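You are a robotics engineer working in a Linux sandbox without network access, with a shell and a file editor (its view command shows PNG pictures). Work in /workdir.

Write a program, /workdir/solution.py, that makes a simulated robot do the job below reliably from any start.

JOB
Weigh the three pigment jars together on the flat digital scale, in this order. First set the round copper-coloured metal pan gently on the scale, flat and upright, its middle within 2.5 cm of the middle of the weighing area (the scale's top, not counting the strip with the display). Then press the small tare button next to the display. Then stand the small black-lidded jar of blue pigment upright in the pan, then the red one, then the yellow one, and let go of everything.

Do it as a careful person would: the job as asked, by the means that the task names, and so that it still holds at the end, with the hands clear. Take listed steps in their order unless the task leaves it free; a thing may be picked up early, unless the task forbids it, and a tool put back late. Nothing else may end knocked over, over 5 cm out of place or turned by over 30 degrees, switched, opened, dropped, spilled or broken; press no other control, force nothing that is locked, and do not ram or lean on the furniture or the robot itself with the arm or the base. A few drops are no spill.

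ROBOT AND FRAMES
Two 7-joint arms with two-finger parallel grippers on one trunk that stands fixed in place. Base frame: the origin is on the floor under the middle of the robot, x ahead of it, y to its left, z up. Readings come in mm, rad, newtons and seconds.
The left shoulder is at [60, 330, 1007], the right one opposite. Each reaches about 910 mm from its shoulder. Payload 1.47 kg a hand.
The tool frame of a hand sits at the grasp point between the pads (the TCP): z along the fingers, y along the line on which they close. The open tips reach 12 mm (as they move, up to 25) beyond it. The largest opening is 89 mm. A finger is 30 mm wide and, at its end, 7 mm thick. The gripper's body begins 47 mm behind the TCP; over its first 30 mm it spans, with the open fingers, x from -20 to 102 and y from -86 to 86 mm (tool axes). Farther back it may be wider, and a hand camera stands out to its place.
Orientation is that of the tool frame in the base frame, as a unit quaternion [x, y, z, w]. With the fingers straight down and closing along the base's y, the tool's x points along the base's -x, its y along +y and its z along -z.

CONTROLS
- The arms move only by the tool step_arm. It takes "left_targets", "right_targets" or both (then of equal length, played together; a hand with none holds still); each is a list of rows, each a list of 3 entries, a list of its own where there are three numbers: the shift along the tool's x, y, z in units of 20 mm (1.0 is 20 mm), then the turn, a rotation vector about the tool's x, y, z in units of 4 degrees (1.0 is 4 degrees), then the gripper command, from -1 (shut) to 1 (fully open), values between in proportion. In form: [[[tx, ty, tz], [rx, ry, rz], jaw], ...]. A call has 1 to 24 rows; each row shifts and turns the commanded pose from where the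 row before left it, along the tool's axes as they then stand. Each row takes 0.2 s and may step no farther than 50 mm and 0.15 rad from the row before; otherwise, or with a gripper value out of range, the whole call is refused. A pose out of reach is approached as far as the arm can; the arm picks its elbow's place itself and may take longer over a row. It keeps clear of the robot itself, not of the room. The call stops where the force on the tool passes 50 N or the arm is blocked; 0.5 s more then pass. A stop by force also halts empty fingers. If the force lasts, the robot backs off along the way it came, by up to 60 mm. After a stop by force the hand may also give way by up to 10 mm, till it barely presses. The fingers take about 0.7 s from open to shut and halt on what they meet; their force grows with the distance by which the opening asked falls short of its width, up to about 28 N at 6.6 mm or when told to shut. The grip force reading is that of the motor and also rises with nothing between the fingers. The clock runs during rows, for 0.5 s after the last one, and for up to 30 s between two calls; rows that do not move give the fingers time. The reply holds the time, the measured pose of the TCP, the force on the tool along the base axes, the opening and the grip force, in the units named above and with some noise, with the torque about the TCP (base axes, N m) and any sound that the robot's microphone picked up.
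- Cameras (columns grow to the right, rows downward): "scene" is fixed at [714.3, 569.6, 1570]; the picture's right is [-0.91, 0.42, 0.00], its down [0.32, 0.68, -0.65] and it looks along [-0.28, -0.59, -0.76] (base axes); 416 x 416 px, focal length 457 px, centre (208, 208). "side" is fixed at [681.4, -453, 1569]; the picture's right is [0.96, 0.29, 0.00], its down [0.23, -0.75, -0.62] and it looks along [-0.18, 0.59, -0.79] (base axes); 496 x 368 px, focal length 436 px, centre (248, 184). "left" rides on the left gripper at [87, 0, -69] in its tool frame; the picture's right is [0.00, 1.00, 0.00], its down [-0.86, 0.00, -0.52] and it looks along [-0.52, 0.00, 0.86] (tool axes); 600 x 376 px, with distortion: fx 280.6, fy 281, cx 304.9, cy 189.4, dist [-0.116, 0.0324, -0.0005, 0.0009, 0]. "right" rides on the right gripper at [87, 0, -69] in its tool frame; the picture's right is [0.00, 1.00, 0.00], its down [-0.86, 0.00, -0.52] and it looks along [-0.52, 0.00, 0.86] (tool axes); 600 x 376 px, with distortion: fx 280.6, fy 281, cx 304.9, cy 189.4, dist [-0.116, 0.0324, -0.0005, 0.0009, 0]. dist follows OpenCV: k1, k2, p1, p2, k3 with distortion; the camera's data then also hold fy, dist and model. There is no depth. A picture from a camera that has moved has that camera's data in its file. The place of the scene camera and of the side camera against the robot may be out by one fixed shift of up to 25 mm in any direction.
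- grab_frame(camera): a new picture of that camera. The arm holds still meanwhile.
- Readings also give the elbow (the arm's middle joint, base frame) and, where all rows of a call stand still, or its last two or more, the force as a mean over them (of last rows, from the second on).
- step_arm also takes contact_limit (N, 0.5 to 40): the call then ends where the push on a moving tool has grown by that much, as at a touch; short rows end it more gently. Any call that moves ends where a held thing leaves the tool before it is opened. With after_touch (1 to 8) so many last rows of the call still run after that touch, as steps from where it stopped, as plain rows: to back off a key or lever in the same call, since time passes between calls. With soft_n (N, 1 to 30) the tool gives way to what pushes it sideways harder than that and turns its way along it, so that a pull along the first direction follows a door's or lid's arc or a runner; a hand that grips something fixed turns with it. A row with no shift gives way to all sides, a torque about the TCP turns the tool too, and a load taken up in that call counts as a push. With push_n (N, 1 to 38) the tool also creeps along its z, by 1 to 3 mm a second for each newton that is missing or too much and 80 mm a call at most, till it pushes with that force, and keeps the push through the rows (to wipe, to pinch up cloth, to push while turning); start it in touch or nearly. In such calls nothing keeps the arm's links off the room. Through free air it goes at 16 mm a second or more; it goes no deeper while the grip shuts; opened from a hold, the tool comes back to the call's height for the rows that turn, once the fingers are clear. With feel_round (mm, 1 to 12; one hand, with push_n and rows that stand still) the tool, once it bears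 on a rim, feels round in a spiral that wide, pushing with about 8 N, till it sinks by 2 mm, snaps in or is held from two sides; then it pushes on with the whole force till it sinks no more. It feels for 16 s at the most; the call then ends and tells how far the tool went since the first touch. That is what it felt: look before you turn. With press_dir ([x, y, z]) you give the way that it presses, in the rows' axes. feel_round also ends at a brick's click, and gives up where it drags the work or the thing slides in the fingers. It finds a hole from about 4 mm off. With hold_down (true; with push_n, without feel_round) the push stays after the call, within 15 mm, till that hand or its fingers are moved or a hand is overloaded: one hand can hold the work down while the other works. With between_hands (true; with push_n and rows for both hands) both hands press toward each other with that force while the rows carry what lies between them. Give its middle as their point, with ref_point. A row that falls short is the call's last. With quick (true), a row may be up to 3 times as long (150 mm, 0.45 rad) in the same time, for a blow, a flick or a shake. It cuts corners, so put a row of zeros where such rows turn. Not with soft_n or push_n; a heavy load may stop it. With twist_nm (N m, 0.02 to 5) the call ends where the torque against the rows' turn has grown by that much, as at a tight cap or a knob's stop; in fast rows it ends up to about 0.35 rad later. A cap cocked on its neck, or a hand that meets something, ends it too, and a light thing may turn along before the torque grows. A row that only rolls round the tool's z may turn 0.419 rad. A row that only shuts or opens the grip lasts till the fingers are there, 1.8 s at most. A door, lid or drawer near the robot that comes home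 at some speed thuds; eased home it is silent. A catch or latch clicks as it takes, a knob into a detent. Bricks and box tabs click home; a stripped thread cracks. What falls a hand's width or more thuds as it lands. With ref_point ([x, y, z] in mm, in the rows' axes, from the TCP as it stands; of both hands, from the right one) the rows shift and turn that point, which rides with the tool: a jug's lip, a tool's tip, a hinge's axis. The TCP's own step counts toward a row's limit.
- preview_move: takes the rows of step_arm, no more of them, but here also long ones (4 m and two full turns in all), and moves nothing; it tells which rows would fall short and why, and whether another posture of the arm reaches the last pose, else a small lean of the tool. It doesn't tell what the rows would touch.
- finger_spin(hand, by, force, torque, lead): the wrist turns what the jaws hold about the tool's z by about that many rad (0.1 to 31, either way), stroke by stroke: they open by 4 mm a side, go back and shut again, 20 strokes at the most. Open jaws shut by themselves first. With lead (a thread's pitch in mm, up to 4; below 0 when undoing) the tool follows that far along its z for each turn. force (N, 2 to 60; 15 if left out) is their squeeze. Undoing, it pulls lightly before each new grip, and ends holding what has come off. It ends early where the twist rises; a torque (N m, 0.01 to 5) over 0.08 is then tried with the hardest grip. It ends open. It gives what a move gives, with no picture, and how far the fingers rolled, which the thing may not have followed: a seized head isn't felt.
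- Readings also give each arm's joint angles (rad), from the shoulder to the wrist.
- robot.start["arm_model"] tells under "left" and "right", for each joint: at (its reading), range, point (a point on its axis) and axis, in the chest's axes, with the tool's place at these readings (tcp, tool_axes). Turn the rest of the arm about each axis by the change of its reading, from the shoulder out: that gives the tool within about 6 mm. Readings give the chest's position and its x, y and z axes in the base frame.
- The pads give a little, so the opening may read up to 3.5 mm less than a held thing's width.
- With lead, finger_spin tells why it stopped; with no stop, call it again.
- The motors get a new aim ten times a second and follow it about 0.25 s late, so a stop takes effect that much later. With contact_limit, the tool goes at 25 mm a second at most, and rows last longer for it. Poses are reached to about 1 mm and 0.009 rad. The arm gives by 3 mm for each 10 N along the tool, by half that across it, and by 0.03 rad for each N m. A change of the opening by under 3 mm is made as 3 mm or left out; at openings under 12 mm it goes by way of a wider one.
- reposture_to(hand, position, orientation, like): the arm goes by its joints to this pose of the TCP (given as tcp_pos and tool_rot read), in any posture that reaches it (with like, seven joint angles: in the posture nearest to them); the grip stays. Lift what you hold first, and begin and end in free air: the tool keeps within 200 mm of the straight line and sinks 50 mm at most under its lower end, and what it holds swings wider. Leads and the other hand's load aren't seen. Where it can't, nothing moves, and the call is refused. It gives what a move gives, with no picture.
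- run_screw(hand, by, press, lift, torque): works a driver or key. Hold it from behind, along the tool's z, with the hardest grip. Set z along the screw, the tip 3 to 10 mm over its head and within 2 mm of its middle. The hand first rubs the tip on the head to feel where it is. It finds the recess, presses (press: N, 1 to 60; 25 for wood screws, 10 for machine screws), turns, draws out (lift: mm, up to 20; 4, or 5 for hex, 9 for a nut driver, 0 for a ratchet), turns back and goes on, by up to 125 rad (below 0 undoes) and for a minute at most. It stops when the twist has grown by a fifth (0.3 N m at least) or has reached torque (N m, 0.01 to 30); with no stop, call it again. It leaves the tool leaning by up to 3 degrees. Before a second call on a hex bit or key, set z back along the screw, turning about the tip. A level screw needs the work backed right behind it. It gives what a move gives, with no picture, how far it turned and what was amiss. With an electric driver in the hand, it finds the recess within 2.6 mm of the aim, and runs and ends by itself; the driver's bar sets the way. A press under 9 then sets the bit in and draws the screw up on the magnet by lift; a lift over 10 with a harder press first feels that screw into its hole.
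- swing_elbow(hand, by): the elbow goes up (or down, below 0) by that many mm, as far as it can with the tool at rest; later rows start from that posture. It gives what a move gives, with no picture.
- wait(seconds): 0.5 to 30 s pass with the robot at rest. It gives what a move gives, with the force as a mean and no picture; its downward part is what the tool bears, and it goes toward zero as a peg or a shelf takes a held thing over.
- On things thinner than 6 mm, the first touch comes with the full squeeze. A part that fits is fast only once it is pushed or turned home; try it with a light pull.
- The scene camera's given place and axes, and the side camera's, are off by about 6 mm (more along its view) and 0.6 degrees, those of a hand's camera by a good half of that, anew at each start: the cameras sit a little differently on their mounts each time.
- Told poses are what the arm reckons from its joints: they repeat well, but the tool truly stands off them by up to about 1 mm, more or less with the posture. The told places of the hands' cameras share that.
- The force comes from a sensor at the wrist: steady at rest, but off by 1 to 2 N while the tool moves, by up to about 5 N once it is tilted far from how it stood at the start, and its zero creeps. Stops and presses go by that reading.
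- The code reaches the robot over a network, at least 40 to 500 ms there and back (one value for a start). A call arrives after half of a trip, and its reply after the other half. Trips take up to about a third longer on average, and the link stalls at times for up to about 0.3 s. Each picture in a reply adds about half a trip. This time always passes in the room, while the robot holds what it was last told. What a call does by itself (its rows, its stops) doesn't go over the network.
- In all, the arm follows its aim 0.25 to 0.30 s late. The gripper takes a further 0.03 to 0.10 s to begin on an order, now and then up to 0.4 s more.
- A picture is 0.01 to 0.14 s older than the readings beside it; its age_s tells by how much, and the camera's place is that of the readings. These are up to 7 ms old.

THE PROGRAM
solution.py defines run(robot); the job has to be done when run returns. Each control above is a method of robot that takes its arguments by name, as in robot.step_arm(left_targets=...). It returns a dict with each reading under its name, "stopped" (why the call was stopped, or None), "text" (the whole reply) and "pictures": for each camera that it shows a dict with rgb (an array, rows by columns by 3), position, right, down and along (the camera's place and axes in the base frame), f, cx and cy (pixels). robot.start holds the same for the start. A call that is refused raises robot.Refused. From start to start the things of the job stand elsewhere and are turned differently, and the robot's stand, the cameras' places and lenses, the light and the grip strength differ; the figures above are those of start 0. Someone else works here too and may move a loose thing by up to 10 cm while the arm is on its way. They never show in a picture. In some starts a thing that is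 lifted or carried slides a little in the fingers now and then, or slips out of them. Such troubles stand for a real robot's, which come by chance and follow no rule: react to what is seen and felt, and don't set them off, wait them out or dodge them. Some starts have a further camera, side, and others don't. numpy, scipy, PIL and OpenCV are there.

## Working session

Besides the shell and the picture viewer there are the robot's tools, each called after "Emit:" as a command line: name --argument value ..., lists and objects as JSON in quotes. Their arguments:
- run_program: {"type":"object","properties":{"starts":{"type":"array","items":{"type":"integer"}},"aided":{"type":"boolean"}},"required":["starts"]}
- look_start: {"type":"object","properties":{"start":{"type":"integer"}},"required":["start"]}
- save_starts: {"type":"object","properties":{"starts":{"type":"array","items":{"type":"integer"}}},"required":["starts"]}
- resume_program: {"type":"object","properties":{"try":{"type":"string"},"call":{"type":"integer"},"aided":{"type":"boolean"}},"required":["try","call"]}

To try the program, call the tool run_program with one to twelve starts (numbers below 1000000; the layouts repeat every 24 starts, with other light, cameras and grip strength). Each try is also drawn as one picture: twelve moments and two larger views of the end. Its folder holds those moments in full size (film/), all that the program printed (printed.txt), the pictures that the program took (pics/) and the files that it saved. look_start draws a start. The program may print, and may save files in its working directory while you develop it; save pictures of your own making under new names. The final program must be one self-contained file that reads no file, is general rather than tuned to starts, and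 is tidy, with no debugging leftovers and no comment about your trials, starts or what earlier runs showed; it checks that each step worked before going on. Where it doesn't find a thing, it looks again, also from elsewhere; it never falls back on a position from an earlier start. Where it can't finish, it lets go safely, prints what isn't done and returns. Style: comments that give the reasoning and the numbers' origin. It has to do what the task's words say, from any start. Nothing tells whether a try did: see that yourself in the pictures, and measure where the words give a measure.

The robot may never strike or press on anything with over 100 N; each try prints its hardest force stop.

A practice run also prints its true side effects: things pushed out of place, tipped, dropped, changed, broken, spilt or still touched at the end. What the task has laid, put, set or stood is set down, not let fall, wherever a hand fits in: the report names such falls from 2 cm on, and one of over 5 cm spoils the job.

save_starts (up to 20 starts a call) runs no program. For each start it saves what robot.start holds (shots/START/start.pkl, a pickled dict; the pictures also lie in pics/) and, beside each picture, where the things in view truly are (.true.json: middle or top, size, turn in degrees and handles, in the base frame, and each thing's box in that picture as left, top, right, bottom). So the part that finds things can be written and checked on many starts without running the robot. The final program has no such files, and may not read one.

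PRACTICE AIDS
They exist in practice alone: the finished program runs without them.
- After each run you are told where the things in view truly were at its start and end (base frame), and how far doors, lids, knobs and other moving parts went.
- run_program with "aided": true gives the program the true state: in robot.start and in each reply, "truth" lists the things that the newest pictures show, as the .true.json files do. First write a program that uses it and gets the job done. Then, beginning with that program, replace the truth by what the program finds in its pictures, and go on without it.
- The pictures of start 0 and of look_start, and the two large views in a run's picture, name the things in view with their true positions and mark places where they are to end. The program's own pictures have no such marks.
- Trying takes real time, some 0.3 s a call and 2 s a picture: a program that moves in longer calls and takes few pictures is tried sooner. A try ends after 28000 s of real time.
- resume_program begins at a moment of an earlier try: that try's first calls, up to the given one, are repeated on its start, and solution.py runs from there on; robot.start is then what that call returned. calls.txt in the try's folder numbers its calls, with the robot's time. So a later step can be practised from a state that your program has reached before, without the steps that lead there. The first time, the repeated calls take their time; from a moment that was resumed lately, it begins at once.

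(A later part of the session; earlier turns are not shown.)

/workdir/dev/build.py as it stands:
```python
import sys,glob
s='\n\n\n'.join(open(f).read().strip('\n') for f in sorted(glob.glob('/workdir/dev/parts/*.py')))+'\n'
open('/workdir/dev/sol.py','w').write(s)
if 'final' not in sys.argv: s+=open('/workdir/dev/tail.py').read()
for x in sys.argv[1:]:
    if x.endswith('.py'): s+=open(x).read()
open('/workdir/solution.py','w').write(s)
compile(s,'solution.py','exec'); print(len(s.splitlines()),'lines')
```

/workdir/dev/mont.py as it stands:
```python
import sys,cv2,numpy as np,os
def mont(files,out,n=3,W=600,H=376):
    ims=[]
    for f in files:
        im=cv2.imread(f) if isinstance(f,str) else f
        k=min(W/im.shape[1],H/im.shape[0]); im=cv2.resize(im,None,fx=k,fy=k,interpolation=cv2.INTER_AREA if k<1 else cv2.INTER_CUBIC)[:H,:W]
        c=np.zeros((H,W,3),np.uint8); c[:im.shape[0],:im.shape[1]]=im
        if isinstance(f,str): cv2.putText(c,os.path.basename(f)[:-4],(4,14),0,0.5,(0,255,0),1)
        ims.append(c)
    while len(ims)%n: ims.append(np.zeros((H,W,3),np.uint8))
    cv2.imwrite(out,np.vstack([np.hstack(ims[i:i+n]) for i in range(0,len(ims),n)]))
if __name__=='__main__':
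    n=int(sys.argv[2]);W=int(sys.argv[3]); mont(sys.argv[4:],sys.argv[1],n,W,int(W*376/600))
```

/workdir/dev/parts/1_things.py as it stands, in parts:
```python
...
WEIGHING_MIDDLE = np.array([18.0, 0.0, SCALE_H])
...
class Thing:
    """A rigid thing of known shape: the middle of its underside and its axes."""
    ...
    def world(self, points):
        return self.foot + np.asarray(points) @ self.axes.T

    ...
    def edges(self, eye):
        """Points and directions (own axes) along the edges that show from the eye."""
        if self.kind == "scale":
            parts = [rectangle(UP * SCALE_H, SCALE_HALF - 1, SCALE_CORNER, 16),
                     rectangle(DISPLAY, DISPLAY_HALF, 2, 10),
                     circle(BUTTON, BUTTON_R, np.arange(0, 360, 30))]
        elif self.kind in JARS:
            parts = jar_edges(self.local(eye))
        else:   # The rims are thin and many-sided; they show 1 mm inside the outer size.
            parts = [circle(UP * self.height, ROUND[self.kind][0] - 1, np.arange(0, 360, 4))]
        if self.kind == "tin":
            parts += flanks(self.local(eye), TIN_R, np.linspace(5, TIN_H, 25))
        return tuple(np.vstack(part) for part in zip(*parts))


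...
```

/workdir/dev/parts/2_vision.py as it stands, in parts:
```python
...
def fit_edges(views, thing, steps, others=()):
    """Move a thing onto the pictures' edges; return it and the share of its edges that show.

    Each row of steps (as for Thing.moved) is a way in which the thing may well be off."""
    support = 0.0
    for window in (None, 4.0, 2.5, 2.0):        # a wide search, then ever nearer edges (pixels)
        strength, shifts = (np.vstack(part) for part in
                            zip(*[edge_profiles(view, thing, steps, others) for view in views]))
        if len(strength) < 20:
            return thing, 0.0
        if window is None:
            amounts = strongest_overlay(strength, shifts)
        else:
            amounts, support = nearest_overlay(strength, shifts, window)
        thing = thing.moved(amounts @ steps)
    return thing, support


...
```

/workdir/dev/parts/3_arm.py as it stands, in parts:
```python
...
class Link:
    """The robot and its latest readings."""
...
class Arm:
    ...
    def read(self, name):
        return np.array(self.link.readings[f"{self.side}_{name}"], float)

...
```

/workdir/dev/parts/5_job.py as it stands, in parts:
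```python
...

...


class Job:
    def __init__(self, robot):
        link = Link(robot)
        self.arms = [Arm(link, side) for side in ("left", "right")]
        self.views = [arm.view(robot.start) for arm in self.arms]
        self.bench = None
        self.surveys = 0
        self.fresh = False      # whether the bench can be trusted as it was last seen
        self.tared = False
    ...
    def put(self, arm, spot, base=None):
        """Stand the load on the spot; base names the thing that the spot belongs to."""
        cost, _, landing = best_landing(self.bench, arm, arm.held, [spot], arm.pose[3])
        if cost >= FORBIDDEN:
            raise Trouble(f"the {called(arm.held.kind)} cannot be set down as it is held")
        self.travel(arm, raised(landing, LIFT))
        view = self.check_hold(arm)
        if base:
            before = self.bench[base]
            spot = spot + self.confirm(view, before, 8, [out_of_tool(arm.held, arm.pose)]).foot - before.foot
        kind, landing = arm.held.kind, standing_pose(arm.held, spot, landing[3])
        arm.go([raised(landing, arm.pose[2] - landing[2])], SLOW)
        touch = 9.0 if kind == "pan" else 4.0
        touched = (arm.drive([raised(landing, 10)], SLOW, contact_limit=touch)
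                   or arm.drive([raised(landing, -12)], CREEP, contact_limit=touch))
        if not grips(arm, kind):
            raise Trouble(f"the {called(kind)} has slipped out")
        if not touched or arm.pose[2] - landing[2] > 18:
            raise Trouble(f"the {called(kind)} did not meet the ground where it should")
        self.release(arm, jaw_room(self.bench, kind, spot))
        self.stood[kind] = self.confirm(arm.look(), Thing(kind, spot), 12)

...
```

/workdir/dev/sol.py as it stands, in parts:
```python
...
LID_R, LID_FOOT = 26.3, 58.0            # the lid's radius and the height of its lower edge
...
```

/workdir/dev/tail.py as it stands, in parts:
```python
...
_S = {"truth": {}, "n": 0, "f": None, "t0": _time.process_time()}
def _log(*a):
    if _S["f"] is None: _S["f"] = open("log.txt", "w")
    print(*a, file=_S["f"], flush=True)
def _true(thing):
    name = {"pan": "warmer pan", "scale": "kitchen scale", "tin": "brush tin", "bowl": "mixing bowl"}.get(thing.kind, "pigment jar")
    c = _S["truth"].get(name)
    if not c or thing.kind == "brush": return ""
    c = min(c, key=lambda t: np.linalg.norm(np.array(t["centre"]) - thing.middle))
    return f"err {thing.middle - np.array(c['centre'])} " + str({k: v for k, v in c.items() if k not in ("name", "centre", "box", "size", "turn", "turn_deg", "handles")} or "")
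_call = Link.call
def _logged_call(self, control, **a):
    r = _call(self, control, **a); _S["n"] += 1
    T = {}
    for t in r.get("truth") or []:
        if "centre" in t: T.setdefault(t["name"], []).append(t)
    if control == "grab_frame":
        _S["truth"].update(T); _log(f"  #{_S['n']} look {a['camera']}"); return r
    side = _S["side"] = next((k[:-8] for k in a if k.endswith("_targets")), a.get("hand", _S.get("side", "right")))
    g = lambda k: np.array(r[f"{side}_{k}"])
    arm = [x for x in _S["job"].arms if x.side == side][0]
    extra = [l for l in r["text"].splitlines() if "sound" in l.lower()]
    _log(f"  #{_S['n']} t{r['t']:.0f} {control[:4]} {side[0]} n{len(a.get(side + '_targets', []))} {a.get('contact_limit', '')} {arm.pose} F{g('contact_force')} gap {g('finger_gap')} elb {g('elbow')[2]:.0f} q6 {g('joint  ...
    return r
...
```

Emit:
run_program --starts '[0]' --aided true

```text
start 0: the program crashed; ended at 77 s after 31 calls; force stops 0; side effects: warmer pan is still touched; picture: runs/006_start0/film.png
truly, at the start (base frame, mm): warmer pan middle [433.0, -115.0, 810.0], turned 95.0 degrees; kitchen scale pan top [718.0, -72.0, 798.0], turned -90.0 degrees; kitchen scale tare button middle [614.0, -127.0, 799.0], slid to -0.0 (shut 0.0, open 2.0); pigment jar middle [704.0, 207.0, 816.0], turned 12.0 degrees; warmer pan top [433.0, -115.0, 786.0], turned 95.0 degrees; pigment jar middle [421.0, 66.0, 816.0], turned 177.0 degrees; pigment jar middle [548.0, 306.0, 816.0], turned -26.0 degrees; flat brush middle [409.0, 258.0, 892.0], turned -69.0 degrees; round brush middle [417.0, 267.0, 887.0], turned -68.0 degrees; flat brush middle [396.0, 263.0, 878.0], turned -71.0 degrees; brush tin middle [400.0, 283.0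, 842.0], turned 90.0 degrees; mixing bowl middle [500.0, -342.0, 806.0], turned 90.0 degrees; kitchen scale middle [700.0, -72.0, 789.0], turned -90.0 degrees
truly, at the end (base frame, mm): warmer pan middle [429.0, -115.0, 811.0], turned 98.0 degrees; kitchen scale pan top [718.0, -72.0, 798.0], turned -90.0 degrees; kitchen scale tare button middle [614.0, -127.0, 799.0], slid to -0.0 (shut 0.0, open 2.0); pigment jar middle [704.0, 207.0, 816.0], turned 12.0 degrees; warmer pan top [429.0, -115.0, 787.0], turned 98.0 degrees; pigment jar middle [421.0, 66.0, 816.0], turned 177.0 degrees; pigment jar middle [548.0, 306.0, 816.0], turned -26.0 degrees; mixing bowl middle [500.0, -342.0, 806.0], turned 90.0 degrees; paint taboret middle [577.0, -104.0, 432.0], turned -86.0 degrees; kitchen scale middle [700.0, -72.0, 789.0], turned -90.0 degrees; round brush middle [417.0, 267.0, 887.0], turned -68.0 degrees; flat brush middle [409.0, 258.0, 892.0], turned -69.0 degrees; flat brush middle [396.0, 263.0, 878.0], turned -71.0 degrees; paint tube middle [731.0, -412.0, 792.0], turned -177.0 degrees; brush tin middle [400.0, 283.0, 842.0], turned 90.0 degrees; paint tube middle [736.0, -482.0, 792.0], turned 177.0 degrees
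truly, parts that move: kitchen scale tare button slides from 0 (shut) to 2 (open) mm: -0 at the start, -0 to -0 on the way, -0 at the end
Traceback (most recent call last):
  File "solution.py", line 1374, in run
    try: _run(robot)
         ~~~~^^^^^^^
  File "solution.py", line 1312, in run
    undone = Job(robot).work()
  File "solution.py", line 1298, in work
    do()
    ~~^^
  File "solution.py", line 1231, in set_pan
    self.bring("pan", [self.bench["scale"].world(WEIGHING_MIDDLE)], "scale")
    ~~~~~~~~~~^^^^^^^^^^^^^^^^^^^^^^^^^^^^^^^^^^^^^^^^^^^^^^^^^^^^^^^^^^^^^^
  File "solution.py", line 1205, in bring
    self.carry_out(move, base)
    ~~~~~~~~~~~~~~^^^^^^^^^^^^
  File "solution.py", line 1190, in carry_out
    self.take(move.arm, move.thing, move.grasp)
    ~~~~~~~~~^^^^^^^^^^^^^^^^^^^^^^^^^^^^^^^^^^
  File "solution.py", line 1135, in take
    if not grips(arm, thing.kind):
           ^^^^^
NameError: name 'grips' is not defined. Did you mean: 'grasps'?
```

```bash
cd /workdir/dev; grep -n "def grips" parts/*.py || python3 - <<'E'
p='parts/5_job.py'; s=open(p).read()
s=s.replace('''class Job:''','''def grips(arm, kind):
    """Whether the opening is that of a jar, or of the pan's wall (5 mm, more as it pries)."""
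    return 2.0 < arm.opening < 20 if kind == "pan" else abs(arm.opening - 2 * LID_R) < 7


class Job:''')
open(p,'w').write(s)
E
python3 build.py; cat ../runs/006_start0/log.txt | cut -c1-220 | head -60
```

```text
1382 lines
  #1 t6 step l n24  [ 424.4  359.6 1125.4  -34.1    5.8    0.1] F[-0.1  0.  -0.1] gap 88.8 elb 1280 q6 1.50 
  #2 t10 step l n16  [ 429.8  469.7 1149.4   70.1    9.9   -0.1] F[-0.1 -0.2  0. ] gap 88.8 elb 1298 q6 1.52 
  #3 t15 step r n24  [ 433.7 -331.7 1124.9   34.1    6.1    0. ] F[0.  0.3 0.2] gap 88.8 elb 1284 q6 1.48 
  #4 t19 step r n16  [ 430.7 -470.6 1151.   -70.    10.    -0.1] F[0.4 0.4 0.2] gap 88.8 elb 1298 q6 1.53 
  #5 t23 step l n12  [ 599.5  149.8 1089.4   -0.2   -0.2    0.1] F[-0.3 -0.1 -0.1] gap 88.8 elb 1264 q6 1.56 
  #6 look left
  #7 t26 step l n6  [ 680.2  170.8 1120.7    0.4   30.1   -0.2] F[0.1 0.  0. ] gap 88.8 elb 1286 q6 0.88 
  #8 look left
  #9 t29 step l n9  [ 400.   200.3 1149.3   -0.1   30.1    0. ] F[0.3 0.  0.2] gap 88.8 elb 1258 q6 1.12 
  #10 look left
  #11 t33 step l n13  [ 479.9  230.6 1140.2   80.    20.     0. ] F[ 0.1 -0.1  0. ] gap 88.8 elb 1303 q6 1.65 
  #12 look left
  #13 t36 step l n8  [ 430.6  469.8 1150.9   70.1   10.     0. ] F[-0.1 -0.3 -0.1] gap 88.8 elb 1300 q6 1.51 
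  #14 look left
  #15 t40 step r n12  [ 599.8 -149.8 1088.4    0.1    0.1   -0.2] F[ 0.1  0.2 -0.1] gap 88.8 elb 1264 q6 1.55 
  #16 look right
  #17 t42 step r n6  [ 679.8 -170.6 1120.8   -0.    29.9    0.1] F[ 0.   0.1 -0.5] gap 88.8 elb 1286 q6 0.88 
  #18 look right
  #19 t45 step r n9  [ 400.2 -199.4 1149.4   -0.    30.     0.1] F[ 0.   0.1 -0.5] gap 88.8 elb 1258 q6 1.13 
  #20 look right
  #21 t49 step r n13  [ 479.8 -229.9 1140.1  -80.3   20.2    0. ] F[-0.2  0.5 -0.3] gap 88.8 elb 1303 q6 1.65 
  #22 look right
  #23 t52 step r n8  [ 430.4 -470.9 1149.7  -69.8    9.8   -0.2] F[ 0.2  0.1 -0.3] gap 88.8 elb 1299 q6 1.52 
  #24 look right
 STOCK #24 table 780.3 brushes 6
   tin [399.8 281.6 780.3] lean 0 err [-0.2 -1.4  0.8] {'yaw': 90.0, 'tilt': 0, 'foot_top_z': [780.0, 905.0]}
   bowl [ 501.  -340.   780.3] lean 0 err [ 1.   2.  -0.2] {'yaw': 90.0, 'tilt': 0, 'foot_top_z': [780.0, 831.0]}
   scale [699.8 -71.8 780.3] lean 0 err [-0.2  0.2  0.3] {'yaw': -90.0, 'tilt': 0, 'foot_top_z': [780.0, 798.0]}
   pan [ 433.9 -113.8  780.3] lean 0 err [0.9 1.2 0.3] {'yaw': 95.0, 'tilt': 0, 'foot_top_z': [780.0, 840.0]}
   red [421.2  66.4 780.3] lean 0 err [0.2 0.4 0.3] {'yaw': 177.0, 'tilt': 0, 'foot_top_z': [780.0, 852.0]}
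   blue [703.8 207.5 780.3] lean 0 err [-0.2  0.5  0.3] {'yaw': 12.0, 'tilt': 0, 'foot_top_z': [780.0, 852.0]}
   yellow [547.5 306.  780.3] lean 0 err [-0.5  0.   0.3] {'yaw': -26.0, 'tilt': 0, 'foot_top_z': [780.0, 852.0]}
 MOVE pan cost 0.48 right grasp [ 433.9 -198.8  822.3    0.     0.     8. ] spot [717.8 -71.8 798.3]
  #25 t64 step r n2  [ 430.5 -470.7 1149.7  -69.8    9.9   -0.2] F[0.2 0.3 0. ] gap 40.0 elb 1299 q6 1.52 
  #26 t68 step r n18  [ 433.8 -198.6  887.3   -0.     0.2    8.3] F[0.3 0.2 0. ] gap 40.0 elb 1304 q6 0.79 
  #27 look right
 FIT pan n2 #27 sup 0.92 at [ 432.7 -114.7  780.3] shift [-1.3 -0.9  0. ] lean 0.0 err [-0.3  0.3  0.3] {'yaw': 95.0, 'tilt': 0, 'foot_top_z': [780.0, 840.0]}
  #28 t73 step r n15 8 [ 433.  -199.7  821.8    0.    -0.     7.8] F[-0.1  0.3 -0.1] gap 40.0 elb 1301 q6 0.59 
  #29 look right
 FIT pan n2 #29 sup 0.78 at [ 432.4 -114.4  780.3] shift [-0.3  0.3  0. ] lean 0.0 err [-0.6  0.6  0.3] {'yaw': 95.0, 'tilt': 0, 'foot_top_z': [780.0, 840.0]}
  #30 t75 wait r n0  [ 433.  -199.6  822.    -0.    -0.     7.8] F[ 0.1  0.3 -0.2] gap 40.0 elb 1301 q6 0.59 
  #31 t76 step r n2  [ 433.1 -200.2  821.8   -0.     0.1    6.4] F[-0.2 -0.8  0.3] gap 6.5 elb 1300 q6 0.59 
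Traceback (most recent call last):
  File "solution.py", line 1374, in run
    try: _run(robot)
         ~~~~^^^^^^^
  File "solution.py", line 1312, in run
    undone = Job(robot).work()
  File "solution.py", line 1298, in work
    do()
    ~~^^
  File "solution.py", line 1231, in set_pan
    self.bring("pan", [self.bench["scale"].world(WEIGHING_MIDDLE)], "scale")
    ~~~~~~~~~~^^^^^^^^^^^^^^^^^^^^^^^^^^^^^^^^^^^^^^^^^^^^^^^^^^^^^^^^^^^^^^
  File "solution.py", line 1205, in bring
    self.carry_out(move, base)
    ~~~~~~~~~~~~~~^^^^^^^^^^^^
  File "solution.py", line 1190, in carry_out
    self.take(move.arm, move.thing, move.grasp)
    ~~~~~~~~~^^^^^^^^^^^^^^^^^^^^^^^^^^^^^^^^^^
```

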